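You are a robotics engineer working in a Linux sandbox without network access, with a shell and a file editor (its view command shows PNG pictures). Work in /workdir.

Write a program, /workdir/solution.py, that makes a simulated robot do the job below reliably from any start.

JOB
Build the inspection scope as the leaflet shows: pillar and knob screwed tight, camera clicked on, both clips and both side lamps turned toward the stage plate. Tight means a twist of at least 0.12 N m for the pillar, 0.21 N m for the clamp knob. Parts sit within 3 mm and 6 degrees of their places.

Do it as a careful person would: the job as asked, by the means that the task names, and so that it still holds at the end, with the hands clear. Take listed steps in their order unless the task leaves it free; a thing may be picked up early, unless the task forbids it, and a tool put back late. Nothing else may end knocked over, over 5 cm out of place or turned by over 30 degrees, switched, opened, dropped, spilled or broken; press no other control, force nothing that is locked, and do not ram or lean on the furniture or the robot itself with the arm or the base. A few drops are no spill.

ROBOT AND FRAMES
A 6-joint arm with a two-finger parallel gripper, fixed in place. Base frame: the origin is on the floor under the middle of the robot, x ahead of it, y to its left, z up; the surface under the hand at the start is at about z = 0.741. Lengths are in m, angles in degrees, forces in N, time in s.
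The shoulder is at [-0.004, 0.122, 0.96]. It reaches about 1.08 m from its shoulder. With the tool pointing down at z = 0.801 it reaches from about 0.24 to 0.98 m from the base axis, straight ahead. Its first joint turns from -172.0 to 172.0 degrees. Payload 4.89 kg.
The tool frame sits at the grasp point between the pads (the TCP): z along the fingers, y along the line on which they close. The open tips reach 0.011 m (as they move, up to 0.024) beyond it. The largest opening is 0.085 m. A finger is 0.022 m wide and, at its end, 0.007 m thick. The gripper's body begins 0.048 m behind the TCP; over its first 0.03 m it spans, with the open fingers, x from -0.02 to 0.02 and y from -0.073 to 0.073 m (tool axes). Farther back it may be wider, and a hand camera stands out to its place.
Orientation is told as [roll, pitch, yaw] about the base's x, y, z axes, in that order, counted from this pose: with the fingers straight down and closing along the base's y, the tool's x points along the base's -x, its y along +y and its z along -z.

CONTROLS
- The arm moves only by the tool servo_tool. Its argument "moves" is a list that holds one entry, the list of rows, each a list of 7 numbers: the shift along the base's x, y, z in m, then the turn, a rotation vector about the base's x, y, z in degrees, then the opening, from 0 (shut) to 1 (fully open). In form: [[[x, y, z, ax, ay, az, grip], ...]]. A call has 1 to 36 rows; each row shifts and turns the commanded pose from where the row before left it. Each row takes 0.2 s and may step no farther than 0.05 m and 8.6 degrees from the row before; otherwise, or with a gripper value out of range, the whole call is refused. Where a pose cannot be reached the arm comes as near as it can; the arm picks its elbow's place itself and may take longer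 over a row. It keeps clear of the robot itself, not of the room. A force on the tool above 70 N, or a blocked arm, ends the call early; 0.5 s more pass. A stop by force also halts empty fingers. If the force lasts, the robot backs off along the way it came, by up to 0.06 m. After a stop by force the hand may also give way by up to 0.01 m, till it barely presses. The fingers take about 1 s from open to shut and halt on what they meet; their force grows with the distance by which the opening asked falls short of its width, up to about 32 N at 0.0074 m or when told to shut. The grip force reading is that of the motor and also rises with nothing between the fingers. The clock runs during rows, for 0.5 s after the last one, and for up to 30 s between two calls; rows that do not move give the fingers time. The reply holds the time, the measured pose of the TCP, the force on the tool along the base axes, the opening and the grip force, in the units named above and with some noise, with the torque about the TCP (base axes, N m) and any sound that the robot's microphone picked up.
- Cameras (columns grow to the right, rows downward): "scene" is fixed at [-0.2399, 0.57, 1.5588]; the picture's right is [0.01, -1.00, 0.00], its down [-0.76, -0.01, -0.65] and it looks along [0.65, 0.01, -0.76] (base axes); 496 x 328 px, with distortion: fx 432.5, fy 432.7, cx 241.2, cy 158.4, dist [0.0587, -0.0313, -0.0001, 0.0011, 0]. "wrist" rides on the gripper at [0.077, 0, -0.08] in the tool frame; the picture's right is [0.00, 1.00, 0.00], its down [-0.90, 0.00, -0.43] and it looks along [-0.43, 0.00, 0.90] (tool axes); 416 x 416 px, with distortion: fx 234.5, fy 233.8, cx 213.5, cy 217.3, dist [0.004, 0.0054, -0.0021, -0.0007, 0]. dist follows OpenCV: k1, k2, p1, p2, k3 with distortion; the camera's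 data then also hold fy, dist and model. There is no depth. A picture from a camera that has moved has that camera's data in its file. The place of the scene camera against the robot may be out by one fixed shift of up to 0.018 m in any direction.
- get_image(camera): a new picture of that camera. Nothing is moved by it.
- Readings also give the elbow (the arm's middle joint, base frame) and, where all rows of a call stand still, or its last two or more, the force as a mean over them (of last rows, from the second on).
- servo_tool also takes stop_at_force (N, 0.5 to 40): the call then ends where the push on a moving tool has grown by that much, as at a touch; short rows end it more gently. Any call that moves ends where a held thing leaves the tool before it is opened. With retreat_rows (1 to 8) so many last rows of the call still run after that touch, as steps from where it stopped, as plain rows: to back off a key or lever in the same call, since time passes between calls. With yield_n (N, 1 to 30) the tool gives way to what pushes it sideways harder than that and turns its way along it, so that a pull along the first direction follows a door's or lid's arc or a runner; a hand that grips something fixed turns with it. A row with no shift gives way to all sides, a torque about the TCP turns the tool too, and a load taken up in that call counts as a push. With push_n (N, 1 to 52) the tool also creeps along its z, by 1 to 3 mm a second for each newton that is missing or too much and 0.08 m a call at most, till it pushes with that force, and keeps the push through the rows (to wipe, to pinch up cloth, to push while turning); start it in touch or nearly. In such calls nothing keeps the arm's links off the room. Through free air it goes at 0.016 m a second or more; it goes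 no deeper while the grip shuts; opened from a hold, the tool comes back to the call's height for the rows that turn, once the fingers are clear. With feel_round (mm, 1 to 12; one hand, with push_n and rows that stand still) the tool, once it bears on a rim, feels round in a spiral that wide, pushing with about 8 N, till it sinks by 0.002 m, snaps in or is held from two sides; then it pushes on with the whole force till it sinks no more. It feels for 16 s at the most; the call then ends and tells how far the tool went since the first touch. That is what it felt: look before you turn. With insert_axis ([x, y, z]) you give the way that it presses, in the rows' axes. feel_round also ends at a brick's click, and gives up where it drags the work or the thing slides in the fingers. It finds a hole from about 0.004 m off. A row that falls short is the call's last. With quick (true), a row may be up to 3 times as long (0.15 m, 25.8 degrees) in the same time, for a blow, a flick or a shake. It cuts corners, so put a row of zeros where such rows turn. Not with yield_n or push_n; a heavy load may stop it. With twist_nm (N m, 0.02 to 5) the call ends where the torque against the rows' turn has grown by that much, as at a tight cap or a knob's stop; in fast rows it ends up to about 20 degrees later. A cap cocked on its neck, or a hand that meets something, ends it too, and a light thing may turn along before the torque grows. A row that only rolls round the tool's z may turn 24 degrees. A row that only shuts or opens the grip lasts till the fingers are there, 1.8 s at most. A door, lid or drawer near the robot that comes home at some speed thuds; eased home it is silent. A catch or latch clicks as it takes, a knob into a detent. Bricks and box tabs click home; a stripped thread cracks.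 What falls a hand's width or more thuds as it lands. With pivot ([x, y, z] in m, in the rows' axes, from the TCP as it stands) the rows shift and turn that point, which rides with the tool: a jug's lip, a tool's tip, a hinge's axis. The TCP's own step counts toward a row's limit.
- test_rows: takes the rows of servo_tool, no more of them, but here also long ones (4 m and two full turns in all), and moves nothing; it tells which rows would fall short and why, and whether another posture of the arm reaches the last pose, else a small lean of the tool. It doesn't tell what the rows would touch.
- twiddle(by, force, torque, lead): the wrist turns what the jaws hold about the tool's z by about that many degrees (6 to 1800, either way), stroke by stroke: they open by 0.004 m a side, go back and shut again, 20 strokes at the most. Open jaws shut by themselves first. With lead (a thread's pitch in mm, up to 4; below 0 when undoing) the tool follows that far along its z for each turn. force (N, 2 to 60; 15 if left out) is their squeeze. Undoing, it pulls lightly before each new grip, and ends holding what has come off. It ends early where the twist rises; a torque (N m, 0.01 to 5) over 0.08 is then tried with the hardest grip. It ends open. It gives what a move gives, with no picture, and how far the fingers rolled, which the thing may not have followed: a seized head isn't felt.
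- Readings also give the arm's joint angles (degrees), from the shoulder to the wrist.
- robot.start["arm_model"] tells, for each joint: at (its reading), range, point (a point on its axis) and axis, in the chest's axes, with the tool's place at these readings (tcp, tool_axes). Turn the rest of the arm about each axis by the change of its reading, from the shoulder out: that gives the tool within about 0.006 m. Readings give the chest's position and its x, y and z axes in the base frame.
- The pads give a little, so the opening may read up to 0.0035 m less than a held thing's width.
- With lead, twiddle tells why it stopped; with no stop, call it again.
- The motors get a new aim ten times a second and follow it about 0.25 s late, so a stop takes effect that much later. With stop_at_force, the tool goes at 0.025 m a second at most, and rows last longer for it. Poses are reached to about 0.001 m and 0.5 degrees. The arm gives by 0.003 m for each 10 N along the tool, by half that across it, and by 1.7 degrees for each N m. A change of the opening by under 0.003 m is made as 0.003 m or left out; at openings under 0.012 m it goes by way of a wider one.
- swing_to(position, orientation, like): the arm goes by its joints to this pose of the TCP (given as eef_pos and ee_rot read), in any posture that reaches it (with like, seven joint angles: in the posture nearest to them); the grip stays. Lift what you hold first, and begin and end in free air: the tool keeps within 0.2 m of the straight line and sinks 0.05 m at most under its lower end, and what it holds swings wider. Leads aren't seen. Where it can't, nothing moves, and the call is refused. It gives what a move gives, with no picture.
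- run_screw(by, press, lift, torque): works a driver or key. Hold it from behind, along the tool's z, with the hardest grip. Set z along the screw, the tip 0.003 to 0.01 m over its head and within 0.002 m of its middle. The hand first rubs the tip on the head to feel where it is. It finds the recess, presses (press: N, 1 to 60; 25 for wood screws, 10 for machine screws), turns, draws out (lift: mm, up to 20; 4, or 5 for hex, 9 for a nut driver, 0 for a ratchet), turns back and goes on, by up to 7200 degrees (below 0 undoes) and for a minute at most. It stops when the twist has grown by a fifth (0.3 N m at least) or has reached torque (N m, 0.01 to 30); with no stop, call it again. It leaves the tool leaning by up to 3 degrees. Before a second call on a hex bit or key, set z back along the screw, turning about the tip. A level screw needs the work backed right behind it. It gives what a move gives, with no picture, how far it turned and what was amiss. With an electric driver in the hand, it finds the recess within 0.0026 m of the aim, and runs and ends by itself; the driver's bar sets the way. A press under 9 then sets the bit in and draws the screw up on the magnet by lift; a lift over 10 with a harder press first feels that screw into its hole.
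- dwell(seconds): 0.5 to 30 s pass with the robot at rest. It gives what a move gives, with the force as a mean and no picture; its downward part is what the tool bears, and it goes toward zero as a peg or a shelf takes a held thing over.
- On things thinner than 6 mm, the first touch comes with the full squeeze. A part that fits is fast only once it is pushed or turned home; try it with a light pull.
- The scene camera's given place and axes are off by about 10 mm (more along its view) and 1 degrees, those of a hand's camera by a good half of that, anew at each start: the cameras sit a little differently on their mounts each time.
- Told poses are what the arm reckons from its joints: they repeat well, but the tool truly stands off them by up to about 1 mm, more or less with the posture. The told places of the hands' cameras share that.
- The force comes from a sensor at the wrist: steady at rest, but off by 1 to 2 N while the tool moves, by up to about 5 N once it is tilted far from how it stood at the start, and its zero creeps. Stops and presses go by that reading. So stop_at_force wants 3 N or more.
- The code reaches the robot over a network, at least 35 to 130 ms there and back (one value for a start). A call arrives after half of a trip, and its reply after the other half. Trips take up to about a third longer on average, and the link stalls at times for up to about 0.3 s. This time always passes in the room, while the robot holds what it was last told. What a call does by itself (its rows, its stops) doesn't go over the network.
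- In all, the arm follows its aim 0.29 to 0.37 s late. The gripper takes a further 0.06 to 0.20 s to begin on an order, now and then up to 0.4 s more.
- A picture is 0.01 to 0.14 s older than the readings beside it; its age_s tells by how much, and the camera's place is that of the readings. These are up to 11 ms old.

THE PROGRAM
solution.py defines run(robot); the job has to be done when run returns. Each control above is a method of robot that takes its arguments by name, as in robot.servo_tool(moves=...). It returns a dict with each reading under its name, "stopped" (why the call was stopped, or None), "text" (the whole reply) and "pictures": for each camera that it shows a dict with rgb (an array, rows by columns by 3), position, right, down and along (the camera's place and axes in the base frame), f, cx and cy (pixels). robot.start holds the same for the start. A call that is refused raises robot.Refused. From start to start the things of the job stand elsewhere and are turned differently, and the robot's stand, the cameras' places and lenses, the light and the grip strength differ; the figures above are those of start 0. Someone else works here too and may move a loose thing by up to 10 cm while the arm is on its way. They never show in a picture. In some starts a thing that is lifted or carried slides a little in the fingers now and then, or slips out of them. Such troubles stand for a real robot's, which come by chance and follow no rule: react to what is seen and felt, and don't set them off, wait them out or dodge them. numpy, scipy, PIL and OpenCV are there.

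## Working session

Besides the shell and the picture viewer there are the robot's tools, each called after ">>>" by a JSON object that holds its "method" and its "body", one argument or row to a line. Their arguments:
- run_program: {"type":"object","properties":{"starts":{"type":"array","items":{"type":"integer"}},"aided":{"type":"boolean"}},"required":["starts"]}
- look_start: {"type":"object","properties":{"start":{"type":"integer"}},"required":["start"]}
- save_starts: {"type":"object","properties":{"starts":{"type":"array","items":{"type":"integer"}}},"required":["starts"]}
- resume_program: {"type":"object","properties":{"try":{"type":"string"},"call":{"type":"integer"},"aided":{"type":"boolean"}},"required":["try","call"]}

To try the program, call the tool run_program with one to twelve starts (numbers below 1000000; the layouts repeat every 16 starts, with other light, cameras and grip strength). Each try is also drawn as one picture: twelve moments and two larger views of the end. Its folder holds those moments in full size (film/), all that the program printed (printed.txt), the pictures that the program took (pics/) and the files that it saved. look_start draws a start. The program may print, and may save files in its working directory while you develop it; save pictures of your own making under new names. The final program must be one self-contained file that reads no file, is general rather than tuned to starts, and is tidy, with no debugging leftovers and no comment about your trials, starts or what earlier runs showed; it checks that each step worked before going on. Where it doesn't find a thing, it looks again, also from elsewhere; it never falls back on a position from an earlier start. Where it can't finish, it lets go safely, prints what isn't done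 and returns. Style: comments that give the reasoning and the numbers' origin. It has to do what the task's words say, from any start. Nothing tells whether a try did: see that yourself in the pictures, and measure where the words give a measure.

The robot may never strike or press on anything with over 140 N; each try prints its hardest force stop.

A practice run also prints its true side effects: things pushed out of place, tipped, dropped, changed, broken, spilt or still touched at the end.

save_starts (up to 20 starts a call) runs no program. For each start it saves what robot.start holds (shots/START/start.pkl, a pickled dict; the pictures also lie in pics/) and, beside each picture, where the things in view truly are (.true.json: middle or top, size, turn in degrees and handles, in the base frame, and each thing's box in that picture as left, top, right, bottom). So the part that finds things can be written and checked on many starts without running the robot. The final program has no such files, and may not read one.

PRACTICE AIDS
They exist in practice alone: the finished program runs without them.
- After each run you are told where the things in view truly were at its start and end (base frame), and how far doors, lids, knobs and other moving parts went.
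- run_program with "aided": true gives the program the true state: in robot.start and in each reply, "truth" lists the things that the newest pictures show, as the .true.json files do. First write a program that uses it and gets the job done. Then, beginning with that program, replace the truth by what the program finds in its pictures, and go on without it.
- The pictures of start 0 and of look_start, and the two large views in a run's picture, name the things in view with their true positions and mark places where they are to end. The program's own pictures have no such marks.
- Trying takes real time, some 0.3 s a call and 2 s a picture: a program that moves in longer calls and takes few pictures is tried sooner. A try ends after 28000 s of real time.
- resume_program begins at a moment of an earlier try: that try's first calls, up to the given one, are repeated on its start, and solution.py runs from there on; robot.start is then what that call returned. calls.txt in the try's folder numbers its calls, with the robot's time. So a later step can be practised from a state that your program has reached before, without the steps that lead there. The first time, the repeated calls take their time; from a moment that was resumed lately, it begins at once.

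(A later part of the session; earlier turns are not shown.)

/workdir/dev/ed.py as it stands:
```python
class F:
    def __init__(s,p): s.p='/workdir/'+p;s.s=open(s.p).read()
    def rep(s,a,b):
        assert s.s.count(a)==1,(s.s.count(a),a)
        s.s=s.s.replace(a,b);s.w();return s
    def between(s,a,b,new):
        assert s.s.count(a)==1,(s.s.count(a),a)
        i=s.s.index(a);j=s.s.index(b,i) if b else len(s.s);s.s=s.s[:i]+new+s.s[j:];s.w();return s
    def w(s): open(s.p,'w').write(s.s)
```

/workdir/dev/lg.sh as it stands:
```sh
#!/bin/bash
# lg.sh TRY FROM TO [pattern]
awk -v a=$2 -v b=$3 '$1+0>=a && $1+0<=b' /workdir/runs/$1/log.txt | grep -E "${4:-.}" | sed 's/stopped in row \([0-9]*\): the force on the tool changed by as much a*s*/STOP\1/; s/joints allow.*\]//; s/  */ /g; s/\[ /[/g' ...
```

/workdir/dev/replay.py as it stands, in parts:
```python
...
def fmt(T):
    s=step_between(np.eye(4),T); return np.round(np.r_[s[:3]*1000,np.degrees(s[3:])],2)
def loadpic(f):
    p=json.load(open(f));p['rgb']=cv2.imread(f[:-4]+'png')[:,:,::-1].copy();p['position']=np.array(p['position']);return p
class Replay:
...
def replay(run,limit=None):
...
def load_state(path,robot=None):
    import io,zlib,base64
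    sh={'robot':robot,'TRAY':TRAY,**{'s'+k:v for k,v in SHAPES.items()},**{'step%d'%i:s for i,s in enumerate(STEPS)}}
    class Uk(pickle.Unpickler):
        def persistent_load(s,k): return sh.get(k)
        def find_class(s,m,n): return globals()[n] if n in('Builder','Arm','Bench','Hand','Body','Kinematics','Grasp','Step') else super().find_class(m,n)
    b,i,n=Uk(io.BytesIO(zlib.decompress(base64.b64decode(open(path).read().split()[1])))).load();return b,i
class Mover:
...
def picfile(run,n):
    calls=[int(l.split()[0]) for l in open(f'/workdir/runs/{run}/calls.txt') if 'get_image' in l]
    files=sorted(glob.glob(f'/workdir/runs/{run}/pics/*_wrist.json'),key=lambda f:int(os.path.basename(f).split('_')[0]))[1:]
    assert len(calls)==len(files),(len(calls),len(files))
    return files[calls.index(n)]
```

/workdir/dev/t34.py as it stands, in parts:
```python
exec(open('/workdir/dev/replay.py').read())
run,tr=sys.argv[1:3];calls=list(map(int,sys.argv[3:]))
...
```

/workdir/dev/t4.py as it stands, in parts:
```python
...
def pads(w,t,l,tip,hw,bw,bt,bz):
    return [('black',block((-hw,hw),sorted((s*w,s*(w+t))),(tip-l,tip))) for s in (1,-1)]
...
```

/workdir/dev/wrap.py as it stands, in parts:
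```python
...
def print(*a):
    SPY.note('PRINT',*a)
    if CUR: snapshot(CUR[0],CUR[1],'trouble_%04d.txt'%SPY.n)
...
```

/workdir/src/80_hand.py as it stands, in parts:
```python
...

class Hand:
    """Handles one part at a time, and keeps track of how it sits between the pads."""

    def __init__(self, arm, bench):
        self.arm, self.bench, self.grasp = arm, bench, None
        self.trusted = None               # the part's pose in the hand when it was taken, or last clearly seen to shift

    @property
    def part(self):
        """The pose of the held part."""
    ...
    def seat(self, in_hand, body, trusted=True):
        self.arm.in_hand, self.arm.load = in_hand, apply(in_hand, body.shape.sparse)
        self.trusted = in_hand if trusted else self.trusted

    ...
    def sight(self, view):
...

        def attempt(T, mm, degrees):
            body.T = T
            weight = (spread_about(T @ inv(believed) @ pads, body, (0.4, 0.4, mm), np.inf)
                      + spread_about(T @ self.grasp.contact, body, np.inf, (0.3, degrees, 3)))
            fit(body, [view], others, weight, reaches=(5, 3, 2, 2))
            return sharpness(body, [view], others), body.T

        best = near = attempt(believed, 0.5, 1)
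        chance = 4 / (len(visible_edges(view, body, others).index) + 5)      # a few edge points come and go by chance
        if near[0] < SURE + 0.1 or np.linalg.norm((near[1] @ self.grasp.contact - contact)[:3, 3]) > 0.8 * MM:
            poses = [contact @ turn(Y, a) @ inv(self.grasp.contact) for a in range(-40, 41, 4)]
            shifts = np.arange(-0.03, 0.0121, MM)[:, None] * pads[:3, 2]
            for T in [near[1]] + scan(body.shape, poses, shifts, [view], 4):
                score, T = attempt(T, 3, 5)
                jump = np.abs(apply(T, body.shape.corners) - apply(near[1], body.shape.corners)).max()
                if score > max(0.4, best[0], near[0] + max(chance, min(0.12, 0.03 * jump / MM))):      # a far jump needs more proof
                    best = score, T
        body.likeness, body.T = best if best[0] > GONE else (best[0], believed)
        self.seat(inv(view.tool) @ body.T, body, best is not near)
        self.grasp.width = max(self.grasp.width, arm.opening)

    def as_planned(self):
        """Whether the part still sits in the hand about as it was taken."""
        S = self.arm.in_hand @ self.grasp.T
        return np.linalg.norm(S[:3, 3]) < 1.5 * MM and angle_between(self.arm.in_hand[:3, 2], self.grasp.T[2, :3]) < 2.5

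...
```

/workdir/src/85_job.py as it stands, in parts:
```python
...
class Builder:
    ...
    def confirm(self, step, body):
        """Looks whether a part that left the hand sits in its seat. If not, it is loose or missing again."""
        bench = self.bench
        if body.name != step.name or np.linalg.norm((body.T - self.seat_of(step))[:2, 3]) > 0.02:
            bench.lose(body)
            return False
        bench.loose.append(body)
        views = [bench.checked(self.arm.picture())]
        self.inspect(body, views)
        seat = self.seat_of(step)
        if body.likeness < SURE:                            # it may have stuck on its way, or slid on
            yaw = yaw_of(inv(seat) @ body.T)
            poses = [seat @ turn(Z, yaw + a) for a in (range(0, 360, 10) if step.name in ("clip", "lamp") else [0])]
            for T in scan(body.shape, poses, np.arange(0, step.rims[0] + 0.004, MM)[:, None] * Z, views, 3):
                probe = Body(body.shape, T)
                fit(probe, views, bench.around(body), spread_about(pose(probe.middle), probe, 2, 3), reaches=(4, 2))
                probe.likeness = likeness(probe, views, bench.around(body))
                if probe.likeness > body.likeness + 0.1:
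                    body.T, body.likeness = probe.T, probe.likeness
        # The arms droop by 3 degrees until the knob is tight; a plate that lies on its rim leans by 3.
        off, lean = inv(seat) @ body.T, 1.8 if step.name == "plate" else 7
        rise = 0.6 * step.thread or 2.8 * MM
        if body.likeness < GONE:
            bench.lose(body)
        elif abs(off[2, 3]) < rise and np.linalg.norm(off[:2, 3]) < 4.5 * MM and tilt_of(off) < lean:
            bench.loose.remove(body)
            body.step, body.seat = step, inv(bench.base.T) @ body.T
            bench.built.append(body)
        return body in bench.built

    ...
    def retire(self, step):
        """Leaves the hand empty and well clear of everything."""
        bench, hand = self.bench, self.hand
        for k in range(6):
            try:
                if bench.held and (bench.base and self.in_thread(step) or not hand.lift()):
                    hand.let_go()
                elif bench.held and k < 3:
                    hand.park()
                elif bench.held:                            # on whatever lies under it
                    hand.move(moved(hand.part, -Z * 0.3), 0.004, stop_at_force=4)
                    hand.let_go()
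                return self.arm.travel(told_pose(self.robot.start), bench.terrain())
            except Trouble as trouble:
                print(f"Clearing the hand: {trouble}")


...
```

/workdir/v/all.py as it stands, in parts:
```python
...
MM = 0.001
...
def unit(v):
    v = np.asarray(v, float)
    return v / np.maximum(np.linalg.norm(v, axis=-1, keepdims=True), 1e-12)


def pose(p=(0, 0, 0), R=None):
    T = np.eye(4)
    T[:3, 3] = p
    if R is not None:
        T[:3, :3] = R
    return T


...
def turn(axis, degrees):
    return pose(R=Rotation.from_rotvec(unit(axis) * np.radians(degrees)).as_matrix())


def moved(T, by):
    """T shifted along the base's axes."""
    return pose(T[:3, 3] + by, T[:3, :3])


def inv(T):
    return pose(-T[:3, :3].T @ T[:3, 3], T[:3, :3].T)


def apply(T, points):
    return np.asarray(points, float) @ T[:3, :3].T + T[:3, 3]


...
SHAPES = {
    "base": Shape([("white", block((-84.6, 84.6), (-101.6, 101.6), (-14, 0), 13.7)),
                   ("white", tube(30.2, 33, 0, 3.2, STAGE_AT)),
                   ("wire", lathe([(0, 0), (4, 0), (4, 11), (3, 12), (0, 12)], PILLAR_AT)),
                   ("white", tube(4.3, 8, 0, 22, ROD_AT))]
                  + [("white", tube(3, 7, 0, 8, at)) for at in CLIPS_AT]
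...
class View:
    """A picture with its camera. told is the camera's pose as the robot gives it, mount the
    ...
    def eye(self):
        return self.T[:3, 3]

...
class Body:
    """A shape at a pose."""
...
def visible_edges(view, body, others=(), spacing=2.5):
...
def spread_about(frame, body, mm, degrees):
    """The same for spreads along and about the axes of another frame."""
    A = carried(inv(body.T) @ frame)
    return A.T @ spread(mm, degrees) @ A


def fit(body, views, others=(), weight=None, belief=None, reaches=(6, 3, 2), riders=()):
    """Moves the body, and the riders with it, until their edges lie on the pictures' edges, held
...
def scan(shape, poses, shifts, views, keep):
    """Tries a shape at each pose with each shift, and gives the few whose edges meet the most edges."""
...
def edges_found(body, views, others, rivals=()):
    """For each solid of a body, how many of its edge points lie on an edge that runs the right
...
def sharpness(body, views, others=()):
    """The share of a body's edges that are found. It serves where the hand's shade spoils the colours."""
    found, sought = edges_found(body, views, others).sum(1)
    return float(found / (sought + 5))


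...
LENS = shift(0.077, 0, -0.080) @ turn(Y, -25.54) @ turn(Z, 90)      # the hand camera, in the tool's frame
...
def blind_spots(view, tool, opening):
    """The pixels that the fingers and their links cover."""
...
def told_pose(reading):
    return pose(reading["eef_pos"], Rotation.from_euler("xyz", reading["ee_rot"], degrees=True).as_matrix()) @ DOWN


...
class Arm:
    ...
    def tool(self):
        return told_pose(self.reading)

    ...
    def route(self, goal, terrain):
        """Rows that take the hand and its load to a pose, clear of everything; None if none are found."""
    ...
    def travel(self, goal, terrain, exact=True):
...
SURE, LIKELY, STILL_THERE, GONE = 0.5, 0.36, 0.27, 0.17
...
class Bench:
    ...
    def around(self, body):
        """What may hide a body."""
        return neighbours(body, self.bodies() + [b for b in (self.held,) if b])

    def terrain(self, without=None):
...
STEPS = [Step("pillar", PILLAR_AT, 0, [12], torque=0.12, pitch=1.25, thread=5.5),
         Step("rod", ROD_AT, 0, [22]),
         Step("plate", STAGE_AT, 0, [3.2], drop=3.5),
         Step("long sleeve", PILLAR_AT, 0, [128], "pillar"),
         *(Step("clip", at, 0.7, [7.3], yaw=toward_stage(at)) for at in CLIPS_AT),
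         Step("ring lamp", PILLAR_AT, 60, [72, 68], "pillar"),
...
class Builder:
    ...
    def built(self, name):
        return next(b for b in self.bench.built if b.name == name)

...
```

View /workdir/v/a.png

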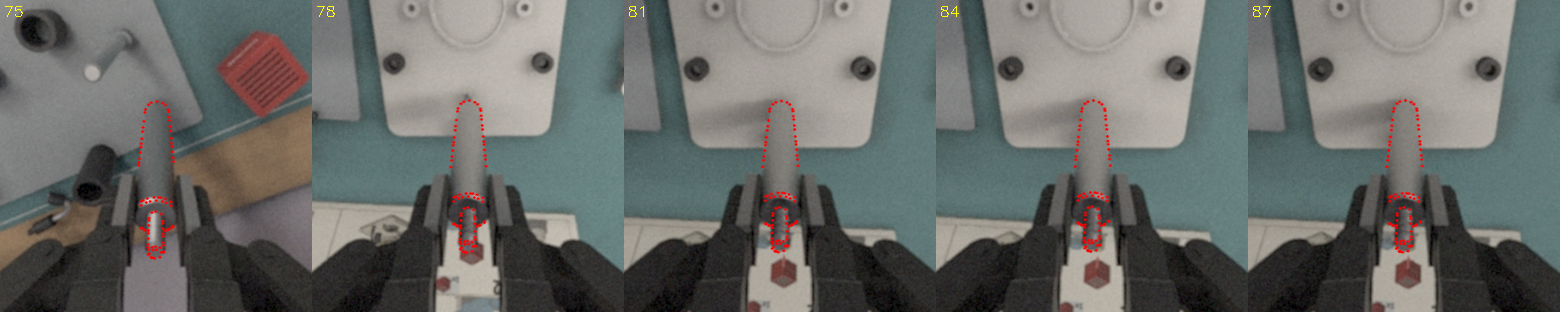

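```bash
cd /workdir && cat > dev/t35.py <<'EOF'
exec(open('/workdir/dev/replay.py').read())
import re
def study(run,b,name,calls,T0):
    arm,hand=b.arm,b.hand;body=Body(SHAPES[name],np.eye(4),name)
    if b.bench.built and b.bench.built[-1].name==name and not b.bench.held: b.bench.built.pop()
    b.bench.held=body;out=[]
    for n in calls:
        p=loadpic(picfile(run,n));p['position']=p['position']-np.median(arm.offsets,axis=0);v=View(p,arm.mount)
        v.tool,v.opening=v.told@inv(LENS),hand.grasp.width;v.blind=blind_spots(v,v.tool,v.opening)
        body.T=believed=v.tool@T0;others=b.bench.around(body)
        contact=believed@hand.grasp.contact;across=unit(np.cross(v.tool[:3,1],Z));pads=pose(contact[:3,3],np.c_[across,v.tool[:3,1],np.cross(across,v.tool[:3,1])])
        def attempt(T,mm,deg):
            x=Body(body.shape,T);w=spread_about(T@inv(believed)@pads,x,(.4,.4,mm),np.inf)+spread_about(T@hand.grasp.contact,x,np.inf,(.3,deg,3))
            fit(x,[v],others,w,reaches=(5,3,2,2));x.likeness=sharpness(x,[v],others);return x
        near=attempt(believed,.5,1)
        poses=[contact@turn(Y,a)@inv(hand.grasp.contact) for a in range(-40,41,4)];shifts=np.arange(-.03,.0121,MM)[:,None]*pads[:3,2]
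        c=[attempt(T,3,5) for T in [near.T]+scan(body.shape,poses,shifts,[v],4)];far=max(c,key=lambda x:x.likeness)
        (fa,na),(fb,nb)=(edges_found(x,[v],others,[y]).sum(1) for x,y in((far,near),(near,far)))
        jump=np.abs(apply(far.T,body.shape.corners)-apply(near.T,body.shape.corners)).max()/MM;cc=hand.grasp.contact
        out.append((n,near.likeness,far.likeness,jump,fa/(na+8)-fb/(nb+8),fa,na,fb,nb,fmt(inv(believed@cc)@far.T@cc)[[0,2,4]],fmt(inv(believed@cc)@near.T@cc)[[0,2,4]]))
    if any(o[4]>.07 or o[2]>o[1]+.06 for o in out):
        for o in out: print(run[-3:],name,'%d near %.2f far %.2f jump %.1f lead %.2f (%.0f/%d %.0f/%d)'%o[:9],o[9].round(1),o[10].round(1),flush=True)
    return len(out)
N=0
for run in sys.argv[1:]:
    L=[l.split() for l in open(f'/workdir/runs/{run}/log.txt')];step=None;cur=[];seq={}
    for l in L:
        if len(l)<2: continue
        if l[1]=='=====': step=int(l[2])
        if l[1]=='took': seq[step]=[]
        if l[1]=='sight': seq[step].append(int(l[0]))
    for i,calls in seq.items():
        f=f'/workdir/runs/{run}/state_{i+1:02d}.txt'
        if calls and os.path.exists(f):
            b,_=load_state(f,Mover());N+=study(run,b,STEPS[i].name,calls,b.hand.trusted)
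print(N)
EOF
(python dev/t35.py 026_start18 026_start19 026_start23 026_start27 > v/s1.txt 2>&1 &  python dev/t35.py 026_start29 026_start31 026_start42 026_start49 > v/s2.txt 2>&1; wait); cat v/s1.txt v/s2.txt | sed 's/  */ /g' | wc -l;  cat v/s1.txt v/s2.txt | sed 's/  */ /g' | head -130
```

```text
132
t18 plate 156 near 0.68 far 0.70 jump 0.5 lead 0.00 (0/0 0/0) [ 0.4 -0.6 -0.8] [ 0.2 -0.4 -0.4]
t18 plate 158 near 0.63 far 0.72 jump 1.7 lead 0.00 (0/0 0/0) [-0.1 0.5 1.4] [ 0.1 -0.3 -0.4]
t18 plate 161 near 0.58 far 0.61 jump 4.1 lead -0.15 (8/18 25/47) [-1.4 -1.5 -6.2] [ 0.1 -0.3 -0.5]
t18 plate 164 near 0.60 far 0.61 jump 0.3 lead 0.00 (0/0 0/0) [ 0.3 -0.5 -0.7] [ 0.1 -0.3 -0.5]
t18 long sleeve 186 near 0.69 far 0.69 jump 0.1 lead 0.11 (1/1 0/0) [-0.1 -0.1 -0.1] [-0.1 -0. -0.1]
t18 long sleeve 188 near 0.73 far 0.73 jump 0.0 lead 0.00 (0/0 0/0) [-0.1 -0.1 -0.1] [-0.1 -0.1 -0.1]
t18 long sleeve 191 near 0.70 far 0.70 jump 0.1 lead 0.00 (0/0 0/0) [-0.1 -0.2 -0.2] [-0.1 -0.2 -0.2]
t18 long sleeve 194 near 0.70 far 0.70 jump 0.0 lead 0.00 (0/0 0/0) [-0.1 -0.1 -0.3] [-0.1 -0. -0.3]
t18 clip 220 near 0.63 far 0.64 jump 0.4 lead 0.11 (1/1 0/0) [ 0.2 -0.5 -1. ] [-0.1 -0.2 -0.7]
t18 clip 222 near 0.62 far 0.64 jump 0.1 lead -0.03 (0/0 0/1) [-0. -0.2 -0.8] [-0.1 -0.1 -0.6]
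t18 clip 225 near 0.59 far 0.60 jump 0.1 lead -0.01 (0/0 0/1) [-0. -0.2 -0.8] [-0. -0.1 -0.6]
t18 clip 228 near 0.60 far 0.61 jump 0.1 lead 0.00 (0/0 0/0) [-0. -0.2 -0.8] [-0. -0.1 -0.6]
t19 rod 143 near 0.42 far 0.48 jump 2.9 lead 0.33 (6/7 1/4) [0.3 1.2 1.3] [ 0.7 0.7 -0. ]
t19 rod 145 near 0.54 far 0.57 jump 1.1 lead -0.02 (1/3 2/3) [ 0.4 1.2 -0.9] [ 0.6 0.6 -0.1]
t19 rod 148 near 0.48 far 0.51 jump 2.0 lead -0.00 (0/0 0/1) [ 0.5 1. -1.2] [0.5 0.5 0. ]
t19 rod 151 near 0.46 far 0.50 jump 4.7 lead -0.00 (0/0 0/1) [-0. 1.9 -3.1] [0.4 0.4 0.1]
t19 plate 175 near 0.55 far 0.59 jump 2.5 lead 0.36 (26/44 6/37) [1.5 0.3 4.1] [ 0.1 0. -0.2]
t19 plate 177 near 0.50 far 0.52 jump 1.0 lead 0.00 (0/0 0/0) [ 0.5 -0.7 -0.6] [ 0.1 -0.1 0.2]
t19 plate 180 near 0.78 far 0.78 jump 0.2 lead 0.00 (0/0 0/0) [-0.2 0.4 0.5] [-0.1 0.2 0.3]
t19 plate 183 near 0.55 far 0.67 jump 10.7 lead 0.23 (41/56 45/101) [ -1.9 -3.1 -14.5] [-0. 0.2 0.2]
t19 clip 239 near 0.56 far 0.59 jump 2.3 lead 0.19 (3/6 0/1) [ 0.3 -0.2 5. ] [0.5 0.1 0.2]
t19 clip 241 near 0.59 far 0.64 jump 1.2 lead 0.00 (0/0 0/0) [ 0.6 -0.6 4. ] [0.5 0.2 0.5]
t19 clip 244 near 0.56 far 0.59 jump 1.9 lead 0.00 (0/0 0/0) [ 0.2 -0.1 4.5] [0.5 0.2 0.5]
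t19 clip 247 near 0.57 far 0.61 jump 1.1 lead 0.00 (0/0 0/0) [ 0.5 -0.6 3.8] [0.5 0.2 0.5]
t19 clip 271 near 0.65 far 0.69 jump 0.9 lead 0.00 (0/0 0/0) [ 0.9 0.1 -1.7] [ 0.7 0.2 -0. ]
t19 clip 274 near 0.62 far 0.69 jump 4.4 lead 0.03 (1/1 1/2) [ 0.4 4. -5. ] [ 0.6 0.1 -0.3]
t19 clip 277 near 0.61 far 0.69 jump 5.9 lead -0.10 (1/1 2/5) [ 0. 5.3 -6.5] [ 0.6 0.1 -0.2]
t19 clip 280 near 0.62 far 0.68 jump 2.8 lead -0.08 (0/0 1/3) [ 0.4 2.5 -4.3] [ 0.6 0.1 -0.2]
t19 lens arm 369 near 0.44 far 0.59 jump 2.2 lead 0.40 (51/90 12/88) [-0. 3.6 0.7] [-0.2 2.8 1.7]
t19 lens arm 371 near 0.60 far 0.60 jump 0.0 lead 0.00 (0/0 0/0) [ 0. -0. -0.] [ 0. -0. 0.]
t19 lens arm 374 near 0.61 far 0.61 jump 0.0 lead 0.00 (0/0 0/0) [ 0. -0.1 -0. ] [ 0. -0.1 -0. ]
t19 lens arm 377 near 0.62 far 0.61 jump 0.0 lead 0.00 (0/0 0/0) [ 0. -0.1 -0. ] [ 0. -0.1 -0. ]
t19 lamp 588 near 0.52 far 0.55 jump 8.0 lead 0.16 (7/14 4/16) [ 3.8 -1.1 6.9] [ 0. -0.1 0.6]
t19 lamp 591 near 0.54 far 0.54 jump 0.0 lead 0.00 (0/0 0/0) [ 0. 0. -0.2] [ 0. 0. -0.1]
t19 lamp 594 near 0.51 far 0.51 jump 0.1 lead 0.00 (0/0 0/0) [-0. 0.1 -0.2] [-0. 0.1 -0.1]
t19 lamp 597 near 0.53 far 0.53 jump 0.4 lead 0.00 (0/0 0/0) [-0.1 0.2 -0.7] [-0. 0.1 -0.1]
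t19 lens 705 near 0.63 far 0.63 jump 0.1 lead -0.02 (0/1 0/1) [ 0.4 0.2 -0.4] [ 0.4 0.2 -0.4]
t19 lens 707 near 0.67 far 0.68 jump 0.1 lead 0.00 (0/0 0/0) [ 0.3 -0.2 -0.6] [ 0.3 -0.2 -0.6]
t19 lens 710 near 0.65 far 0.65 jump 0.1 lead 0.09 (1/1 0/1) [ 0.4 -0.2 -0.7] [ 0.3 -0.2 -0.6]
t19 lens 713 near 0.65 far 0.65 jump 0.1 lead 0.00 (0/0 0/0) [ 0.4 -0.2 -0.7] [ 0.3 -0.1 -0.6]
t23 pillar 58 near 0.40 far 0.42 jump 0.5 lead -0.02 (1/2 1/1) [-0.3 -1.3 0.1] [-0.5 -0.9 0. ]
t23 pillar 60 near 0.44 far 0.47 jump 1.5 lead 0.15 (12/26 6/21) [ 0.3 -2.1 0.2] [-0.4 -0.7 0. ]
t23 pillar 63 near 0.43 far 0.47 jump 1.5 lead 0.13 (3/5 1/3) [ 0.4 -2.3 0.3] [-0.4 -1. -0.1]
t23 pillar 66 near 0.43 far 0.47 jump 0.6 lead 0.03 (2/4 1/5) [-0.2 -1.5 0.1] [-0.4 -1. -0.1]
t23 rod 97 near 0.56 far 0.57 jump 6.1 lead 0.23 (6/10 1/5) [ 0. -1. 3.9] [-0.1 -0.1 -0.1]
t23 rod 100 near 0.65 far 0.65 jump 8.1 lead 0.05 (5/10 3/5) [-0. -1.2 4.3] [-0.1 -0.1 -0.2]
t23 rod 103 near 0.60 far 0.60 jump 0.1 lead 0.00 (0/0 0/0) [-0.1 -0.1 0.5] [-0.1 -0.1 0.4]
t23 rod 106 near 0.60 far 0.60 jump 0.1 lead 0.00 (0/0 0/0) [-0. -0.1 -0.1] [-0.1 -0.1 -0.1]
t23 rod 109 near 0.61 far 0.61 jump 0.1 lead 0.00 (0/0 0/0) [-0. -0.1 -0.2] [-0. -0.1 -0.2]
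t23 clip 229 near 0.65 far 0.69 jump 4.9 lead -0.06 (0/0 1/3) [ 0.4 0.9 -12.1] [ 0.2 -0.1 0.1]
t23 clip 231 near 0.67 far 0.67 jump 0.3 lead 0.00 (0/0 0/0) [ 0. -0.4 0.9] [-0.1 -0.1 0.1]
t23 clip 234 near 0.70 far 0.76 jump 0.9 lead 0.32 (4/4 0/0) [ 0.3 -1. 1.7] [ 0.2 -0.2 0. ]
t23 clip 237 near 0.68 far 0.73 jump 0.8 lead 0.25 (3/3 0/0) [ 0.2 -0.8 1.6] [ 0.1 -0.2 0.1]
t23 lens 609 near 0.66 far 0.66 jump 0.0 lead 0.00 (0/0 0/0) [ 0.1 0. -0.4] [ 0.1 0. -0.4]
t23 lens 612 near 0.63 far 0.63 jump 0.0 lead 0.00 (0/0 0/0) [ 0.1 0.1 -0.5] [ 0.1 0.1 -0.4]
t23 lens 615 near 0.63 far 0.63 jump 0.1 lead 0.00 (0/0 0/0) [ 0.2 0. -0.5] [ 0.2 0. -0.4]
t23 lens 618 near 0.62 far 0.62 jump 0.1 lead 0.09 (1/1 0/0) [ 0.1 0.1 -0.5] [ 0.1 0.1 -0.5]
t23 adapter 642 near 0.44 far 0.45 jump 0.4 lead 0.16 (2/2 0/0) [ 0.3 -0.7 0.1] [ 0. -0.4 0.1]
t23 adapter 644 near 0.56 far 0.57 jump 0.3 lead 0.00 (0/0 0/0) [ 0.2 -0.5 0.4] [-0. -0.3 0.2]
t23 adapter 647 near 0.57 far 0.58 jump 0.3 lead 0.00 (0/0 0/0) [ 0.2 -0.5 0.4] [-0. -0.3 0.3]
t23 adapter 650 near 0.57 far 0.58 jump 0.2 lead 0.00 (0/0 0/0) [ 0.2 -0.5 0.4] [-0. -0.3 0.3]
t23 camera 678 near 0.31 far 0.76 jump 6.7 lead 0.62 (63/80 8/74) [0.4 4.4 1.3] [-0.3 -0.4 -3. ]
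t23 camera 680 near 0.79 far 0.79 jump 0.0 lead 0.00 (0/0 0/0) [ 0. -0. -0.] [ 0. -0. -0.]
t23 camera 683 near 0.77 far 0.77 jump 0.0 lead 0.00 (0/0 0/0) [ 0. -0. -0.] [ 0. -0. -0.]
t23 camera 686 near 0.78 far 0.78 jump 0.0 lead 0.00 (0/0 0/0) [ 0. -0. -0.1] [ 0. -0. -0.1]
t27 plate 154 near 0.67 far 0.68 jump 0.2 lead 0.00 (0/0 0/0) [ 0.1 -0.4 -0.2] [ 0. -0.2 -0. ]
t27 plate 157 near 0.70 far 0.71 jump 0.5 lead 0.00 (0/0 0/0) [ 0.1 -0.6 -0.5] [-0. -0.4 -0.2]
t27 plate 160 near 0.64 far 0.71 jump 9.1 lead 0.20 (47/57 54/96) [ -2.5 -2.7 -13.4] [-0. -0.3 -0.2]
t27 plate 163 near 0.66 far 0.71 jump 9.0 lead 0.20 (52/63 56/96) [ -2.9 -2.5 -14.1] [ 0. -0.5 -0.4]
t27 camera 735 near 0.66 far 0.68 jump 0.4 lead 0.00 (0/0 0/0) [ 0.9 -0.3 -0.6] [ 0.6 -0.1 -0.6]
t27 camera 737 near 0.75 far 0.81 jump 0.9 lead 0.00 (0/0 0/0) [0.6 0.3 0.8] [ 0.5 -0. -0.4]
t27 camera 740 near 0.74 far 0.79 jump 0.8 lead 0.00 (0/0 0/0) [0.5 0.4 0.9] [ 0.4 0. -0.4]
t27 camera 743 near 0.75 far 0.81 jump 0.9 lead 0.00 (0/0 0/0) [0.5 0.4 0.9] [ 0.4 -0. -0.4]
225
t29 lens 631 near 0.68 far 0.68 jump 0.1 lead 0.00 (0/0 0/0) [ 0.2 -0. -0.3] [ 0.2 -0. -0.3]
t29 lens 634 near 0.64 far 0.64 jump 0.2 lead 0.12 (2/3 1/1) [ 0.2 0. -0.4] [ 0.2 0. -0.4]
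t29 lens 637 near 0.62 far 0.63 jump 0.2 lead 0.06 (1/2 1/1) [ 0.2 0. -0.4] [ 0.2 0. -0.4]
t29 lens 640 near 0.62 far 0.62 jump 0.1 lead -0.07 (0/0 1/1) [ 0.2 0. -0.4] [ 0.2 0. -0.4]
t29 adapter 697 near 0.49 far 0.56 jump 8.3 lead 0.00 (0/0 0/0) [-0.9 -0.4 13.2] [ 0. -0.3 -0.2]
t29 adapter 700 near 0.81 far 0.81 jump 0.0 lead 0.00 (0/0 0/0) [-0. 0. 0.] [-0. 0. 0.]
t29 adapter 703 near 0.84 far 0.85 jump 0.3 lead 0.00 (0/0 0/0) [ 0.1 -0. -0.8] [ 0. 0. -0.2]
t29 adapter 706 near 0.82 far 0.83 jump 0.2 lead 0.00 (0/0 0/0) [ 0. -0. -0.4] [ 0. 0. -0.1]
t29 camera 769 near 0.75 far 0.76 jump 0.1 lead 0.06 (1/1 0/0) [ 0.3 -0.5 -0.4] [ 0.3 -0.4 -0.4]
t29 camera 771 near 0.73 far 0.75 jump 1.0 lead 0.09 (17/23 14/23) [0.5 0. 1.6] [ 0.1 -0.2 -0.4]
t29 camera 774 near 0.73 far 0.73 jump 1.0 lead 0.11 (16/23 13/23) [ 0.6 -0.2 1.6] [ 0.2 -0.4 -0.3]
t29 camera 777 near 0.72 far 0.72 jump 0.1 lead 0.00 (0/0 0/0) [ 0.2 -0.4 -0.4] [ 0.2 -0.4 -0.3]
t31 long sleeve 206 near 0.60 far 0.61 jump 0.3 lead 0.00 (0/0 0/0) [-0.2 -0.4 0. ] [-0.2 -0.2 0. ]
t31 long sleeve 208 near 0.66 far 0.67 jump 0.4 lead 0.10 (1/1 0/0) [-0.1 -0.7 -0.1] [-0.1 -0.3 -0.1]
t31 long sleeve 211 near 0.66 far 0.67 jump 0.6 lead 0.09 (1/1 0/0) [-0.2 -1. 0.2] [-0.2 -0.4 0.2]
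t31 long sleeve 214 near 0.65 far 0.66 jump 0.5 lead 0.09 (1/1 0/0) [-0.2 -0.8 0. ] [-0.2 -0.3 0. ]
t31 clip 277 near 0.60 far 0.61 jump 0.6 lead 0.00 (0/0 0/0) [-0.2 -0.5 1.4] [-0.2 0. 0.4]
t31 clip 280 near 0.78 far 0.82 jump 6.9 lead 0.27 (5/6 1/1) [-0.4 -6.4 4.6] [-0.3 0.1 0.3]
t31 clip 283 near 0.77 far 0.82 jump 6.0 lead 0.21 (2/3 0/0) [-0.4 -5.7 4. ] [-0.5 -0.1 -0. ]
t31 clip 286 near 0.77 far 0.82 jump 6.2 lead 0.28 (3/4 0/0) [-0.4 -5.8 4.4] [-0.5 -0.1 -0. ]
t42 rod 601 near 0.54 far 0.55 jump 3.1 lead -0.08 (2/5 3/7) [ 0.1 0.1 -1.5] [ 0. -0.1 -0. ]
t42 rod 603 near 0.42 far 0.44 jump 2.7 lead 0.00 (0/0 0/0) [ 0. -0.3 1.9] [ 0. -0. 0.2]
t42 rod 606 near 0.47 far 0.52 jump 9.7 lead 0.00 (0/0 0/0) [ 0.1 1.3 -6.1] [0.1 0.2 0. ]
t42 rod 609 near 0.43 far 0.48 jump 24.0 lead 0.14 (4/8 1/4) [ 0.1 3.5 -15.2] [ 0. -0. 0.]
t42 plate 692 near 0.60 far 0.61 jump 0.5 lead 0.00 (0/0 0/0) [ 0.3 -0.5 -0.5] [ 0.1 -0.2 -0.2]
t42 plate 694 near 0.62 far 0.64 jump 1.0 lead 0.00 (0/0 0/0) [0.1 0.4 2.1] [ 0.2 -0.1 1.1]
t42 plate 697 near 0.54 far 0.67 jump 9.3 lead 0.29 (40/52 38/94) [ -3. -2.4 -14.2] [ 0.2 -0.4 0. ]
t42 plate 700 near 0.52 far 0.64 jump 10.1 lead 0.28 (40/54 36/93) [ -2.9 -2.8 -15. ] [ 0.2 -0.3 0.2]
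t42 long sleeve 729 near 0.48 far 0.48 jump 0.6 lead 0.00 (0/0 0/0) [ 0.4 -0.8 -0.4] [ 0.4 -0.2 -0.4]
t42 long sleeve 732 near 0.56 far 0.58 jump 1.1 lead 0.00 (0/0 0/0) [ 0.5 -1.6 -0.1] [ 0.5 -0.5 -0.1]
t42 long sleeve 735 near 0.57 far 0.60 jump 1.4 lead 0.15 (1/2 0/0) [ 0.4 -2. 0.2] [ 0.5 -0.6 0.1]
t42 long sleeve 738 near 0.59 far 0.62 jump 1.3 lead 0.09 (1/1 0/0) [ 0.5 -1.9 -0.4] [ 0.5 -0.5 -0.4]
t42 clip 774 near 0.38 far 0.41 jump 3.6 lead 0.05 (1/1 0/1) [ 0.4 0.8 -9.1] [ 0.1 -0. 0.1]
t42 clip 776 near 0.56 far 0.62 jump 1.4 lead 0.00 (0/0 0/0) [ 0.3 -0.9 4.4] [0.2 0. 0.3]
t42 clip 779 near 0.58 far 0.58 jump 0.4 lead 0.00 (0/0 0/0) [-0. -0.2 1.1] [ 0. -0. 0.1]
t42 clip 782 near 0.58 far 0.59 jump 0.6 lead 0.00 (0/0 0/0) [ 0. -0.4 1.8] [ 0. -0.1 0.1]
t42 clip 813 near 0.55 far 0.56 jump 3.3 lead 0.00 (0/2 0/1) [ 0.3 1.6 -9.2] [ 0.2 -0. -0.1]
t42 clip 815 near 0.64 far 0.67 jump 1.0 lead 0.09 (1/1 0/0) [ 0.4 -0.3 -1.8] [ 0.2 -0.1 -0.2]
t42 clip 818 near 0.57 far 0.58 jump 0.5 lead 0.09 (1/1 0/0) [ 0.4 -0.4 -0.4] [ 0.2 -0.1 -0.1]
t42 clip 821 near 0.53 far 0.56 jump 0.5 lead 0.06 (1/1 0/0) [ 0.4 -0.5 -0.2] [ 0.2 -0.1 -0.1]
t42 lamp 1143 near 0.46 far 0.47 jump 0.5 lead 0.02 (0/4 0/0) [-0.2 -0.1 -0.8] [-0.1 -0. -0.4]
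t42 lamp 1146 near 0.45 far 0.52 jump 2.5 lead -0.01 (1/2 1/4) [ 0.1 0.3 -4.5] [ 0. 0.1 -0.8]
t42 lamp 1149 near 0.43 far 0.50 jump 2.5 lead -0.01 (1/2 1/4) [ 0. 0.3 -4.6] [ 0. 0.1 -0.8]
t42 lamp 1152 near 0.44 far 0.51 jump 3.0 lead 0.11 (2/4 1/4) [ 0.1 0.3 -5. ] [ 0. -0. -0.7]
t49 plate 286 near 0.63 far 0.66 jump 0.5 lead 0.00 (0/0 0/0) [ 0.9 -1. 1.7] [ 0.7 -0.7 1.7]
t49 plate 288 near 0.67 far 0.68 jump 0.2 lead 0.00 (0/0 0/0) [ 0.9 -0.9 1.8] [ 0.8 -0.7 1.8]
t49 plate 291 near 0.59 far 0.67 jump 10.7 lead 0.26 (50/63 50/104) [ -2.1 -3.4 -14. ] [ 0.7 -0.6 1.6]
t49 plate 294 near 0.59 far 0.67 jump 10.6 lead 0.26 (52/65 51/107) [ -2.1 -3.3 -14. ] [ 0.8 -0.7 1.6]
t49 clip 459 near 0.45 far 0.46 jump 0.9 lead 0.00 (0/0 0/1) [ 0.8 -0.1 -0.9] [ 0.1 0.1 -0.1]
t49 clip 461 near 0.56 far 0.61 jump 0.8 lead 0.08 (3/5 1/2) [ 0. 0.2 -4.4] [ 0.1 0.1 -0.4]
t49 clip 464 near 0.51 far 0.54 jump 0.5 lead -0.05 (0/0 0/1) [ 0.1 -0. -2.3] [ 0. -0. -0.4]
t49 clip 467 near 0.50 far 0.53 jump 0.7 lead -0.01 (1/3 2/3) [ 0.1 0.2 -3.3] [ 0. -0.1 -0.4]
t49 lens 877 near 0.65 far 0.66 jump 0.2 lead -0.11 (0/0 1/1) [ 1. -0.4 -0.3] [ 0.9 -0.3 -0.3]
t49 lens 879 near 0.70 far 0.71 jump 0.0 lead 0.00 (0/0 0/0) [ 0.9 -0.2 -0.4] [ 0.9 -0.2 -0.4]
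t49 lens 882 near 0.65 far 0.66 jump 0.5 lead 0.09 (1/2 0/1) [ 0.5 -0.1 0.1] [ 0.4 -0. 0.3]
t49 lens 885 near 0.70 far 0.70 jump 0.2 lead 0.00 (0/0 0/0) [ 1. -0.3 -0.5] [ 0.9 -0.2 -0.4]
```

```bash
cd /workdir && cat > /tmp/e.py <<'EOF'
exec(open('dev/ed.py').read())
f=F('src/80_hand.py')
f.between('''        def attempt(T, mm, degrees):
            body.T = T''','''    def as_planned''','''        def attempt(T, mm, degrees):
            probe = Body(body.shape, T)
            weight = (spread_about(T @ inv(believed) @ pads, probe, (0.4, 0.4, mm), np.inf)
                      + spread_about(T @ self.grasp.contact, probe, np.inf, (0.3, degrees, 3)))
            fit(probe, [view], others, weight, reaches=(5, 3, 2, 2))
            probe.likeness = sharpness(probe, [view], others)
            return probe

        best = near = attempt(believed, 0.5, 1)
        if near.likeness < SURE + 0.1 or np.linalg.norm((near.T @ self.grasp.contact - contact)[:3, 3]) > 0.8 * MM:
            poses = [contact @ turn(Y, a) @ inv(self.grasp.contact) for a in range(-40, 41, 4)]
            shifts = np.arange(-0.03, 0.0121, MM)[:, None] * pads[:3, 2]
            for T in [near.T] + scan(body.shape, poses, shifts, [view], 4):
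                far = attempt(T, 3, 5)
                if far.likeness > best.likeness and has_shifted(near, far, view, others):
                    best = far
        body.likeness, body.T = best.likeness, best.T if best.likeness > GONE else believed
        self.seat(inv(view.tool) @ body.T, body, best is not near)
        self.grasp.width = max(self.grasp.width, arm.opening)

''')
f.rep('''class Hand:
''','''def has_shifted(old, new, view, others):
    """Whether a view proves that a held part has gone from one pose to another. Shadows and things
    behind it can bear out a wrong pose, so the edges that only the old pose has must be gone."""
    (won, fresh), (kept, stale) = (edges_found(a, [view], others, [b]).sum(1) for a, b in ((new, old), (old, new)))
    won, kept = won / (fresh + 6), (kept + 1) / (stale + 6)
    jump = np.abs(apply(new.T, new.shape.corners) - apply(old.T, old.shape.corners)).max() / MM
    chance = 4 / (len(visible_edges(view, old, others).index) + 5)          # a few edge points come and go
    better = new.likeness > max(0.4, old.likeness + max(chance, min(0.12, 0.03 * jump)))
    ends_moved = stale > 30 and jump > 3 and won > 2 * kept                # a long part's sides look the same after a slide
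    return kept < 0.3 and (better or ends_moved)


class Hand:
''')
f=F('src/85_job.py')
f.rep("elif abs(off[2, 3]) < rise and","elif -5 * MM < off[2, 3] < rise and")
f.rep('''                return self.arm.travel(told_pose(self.robot.start), bench.terrain())
''','''                terrain = bench.terrain()
                clear = [moved(T, Z * rise) for T in (told_pose(self.robot.start), arm.aim) for rise in (0.15, 0.1, 0.05, 0)]
                return arm.travel(next((T for T in clear if arm.route(T, terrain) is not None), arm.aim), terrain)
''')
f.rep('''        """Leaves the hand empty and well clear of everything."""
        bench, hand = self.bench, self.hand''','''        """Leaves the hand empty and well clear of everything."""
        bench, hand, arm = self.bench, self.hand, self.arm''')
EOF
python /tmp/e.py; dev/lg.sh 026_start49 343 418 'sight|PRINT|plan|took|home|confirm|exam|set_down|recov|STOP|stopped|take' 150;  dev/lg.sh 026_start42 1068 1161 'sight|PRINT|plan|took|home|confirm|exam|set_down|recov|STOP|stopped' 150
```

```text
343 confirm long sleeve True 0.73 [0.7 0.11 0.23 -0.06 -0.4 137.42]
353 examine clip True 0.34 [-0.13 0.6 -0.16 -0.23 -0.22 -0.02] tilt 90 [-214. -198. 5.]
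353 plan clip 3.5 lean 0/0 False [0.1 3. 20. ]
358 take/fetch [232.9 595.2 775.6] F [-0.2 0.3 3.5] M [12 6 3] w20.8 STOP5
360 PRINT clip: the grasp missed
368 examine clip True 0.34 [-0.26 0.09 0.37 0.03 -0.03 0.14] tilt 90 [-214. -198. 5.]
378 examine clip True 0.33 [0.02 -0.2 0.13 -0. 0.02 0.04] tilt 90 [-214. -198. 5.]
378 plan clip 10.0 lean 49/39 True [-0.15 -4. 9. ]
385 took clip w10.8 [0.31 0. 0.67 0. -0.15 -0. ]
387 sight clip 0.35 [-0.04 0.27 -0.07 0.13 0.17 -2.1 ]
390 sight clip 0.51 [0.09 -0.07 0.23 0. -0.16 0.47]
393 sight clip 0.45 [-0.07 0.03 -0.28 -0.11 -0.2 1.15]
396 sight clip 0.56 [-0.01 0.03 0.34 0.15 -0.07 -3.14]
399 lower/attempt [473.4 449.9 784.9] F [0.1 -1.5 0.8] M [17 -1 3] w10.8 STOP8
399 home [-0.08 0.3 0.26] [-0.48 0.03 1.62]
404 confirm clip True 0.61 [-0.15 -0.15 -0.37 -0.56 -1.79 -118.58]
411 took clip w10.8 [-0.37 0. 0.21 0. 0.04 0. ]
418 confirm clip True 0.66 [0.06 0.3 0.26 0.26 -0.96 1.37]
1072 examine lamp True 0.55 [-0.22 0.78 -0.09 0.66 0.18 0.35] tilt 98 [176. 31. 11.]
1082 examine lamp True 0.48 [-0.88 -1.2 0.18 -0.9 0.54 0.37] tilt 89 [383. -194. 6.]
1082 plan lamp 12.3 lean 26/25 False [16.11 0. 65.32]
1089 took lamp w14.1 [0.08 0. 0.07 0. -0.06 -0. ]
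1091 sight lamp 0.29 [0.03 -0.11 0.29 0.11 -0.08 -0.45]
1094 sight lamp 0.45 [-4.17 0.61 0.46 1.69 -17.13 -6.79]
1094 PRINT lamp: it has shifted in the fingers
1096 sight lamp 0.48 [-0.12 0.32 -0.06 0.15 0.38 -2.3 ]
1098 sight lamp 0.49 [0.23 -0.32 -0.03 -0. -0.27 -0.17]
1100 set_down/park [283.4 715.8 772.3] F [-1. 0.4 -0.5] M [-4 -19 2] w14.1 STOP11
1109 examine lamp True 0.55 [-0.01 -0.3 -0.05 -0.01 -0.22 1.36] tilt 98 [176. 31. 11.]
1109 plan lamp 2.9 lean 3/6 False [-0.2 -3.99 27. ]
1116 took lamp w14.7 [-0.45 -0. -0.75 -0. -0.28 -0. ]
1118 sight lamp 0.47 [-0.02 -0.27 0.1 0.17 -0.37 0.91]
1120 sight lamp 0.44 [0.47 0.18 -0.28 -0.3 0.73 -0.97]
1122 set_down/attempt [326.2 817.4 769.8] F [-0.1 -0.5 1.3] M [7 -6 2] w14.7 STOP9
1134 examine lamp True 0.54 [1.47 -2.65 -0.22 -5.8 -1.93 -24.19] tilt 90 [-147. -237. 7.]
1134 plan lamp 7.3 lean 40/49 True [-0.04 2. 23. ]
1141 took lamp w14.7 [0.24 0. -0.05 0. -0.03 -0. ]
1143 sight lamp 0.46 [-0.04 -1.09 -0.08 0.19 -0.22 0.02]
1146 sight lamp 0.44 [0.06 1.18 0.15 0.02 -0.53 0.36]
1149 sight lamp 0.44 [0.01 -0.12 0.05 0.01 -0.01 -0.05]
1152 sight lamp 0.44 [0. 0.01 -0.13 -0.05 0.11 -0.12]
1156 lower/attempt [552.7 648.9 796.3] F [2.4 1.2 1.8] M [-21 28 23] w14.7 STOP11
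1156 home [-0.04 -0.32 -0.18] [-0.69 0.51 0.9 ]
1161 confirm lamp True 0.50 [0.23 0.31 -0.14 1.37 1.62 1.55]
```

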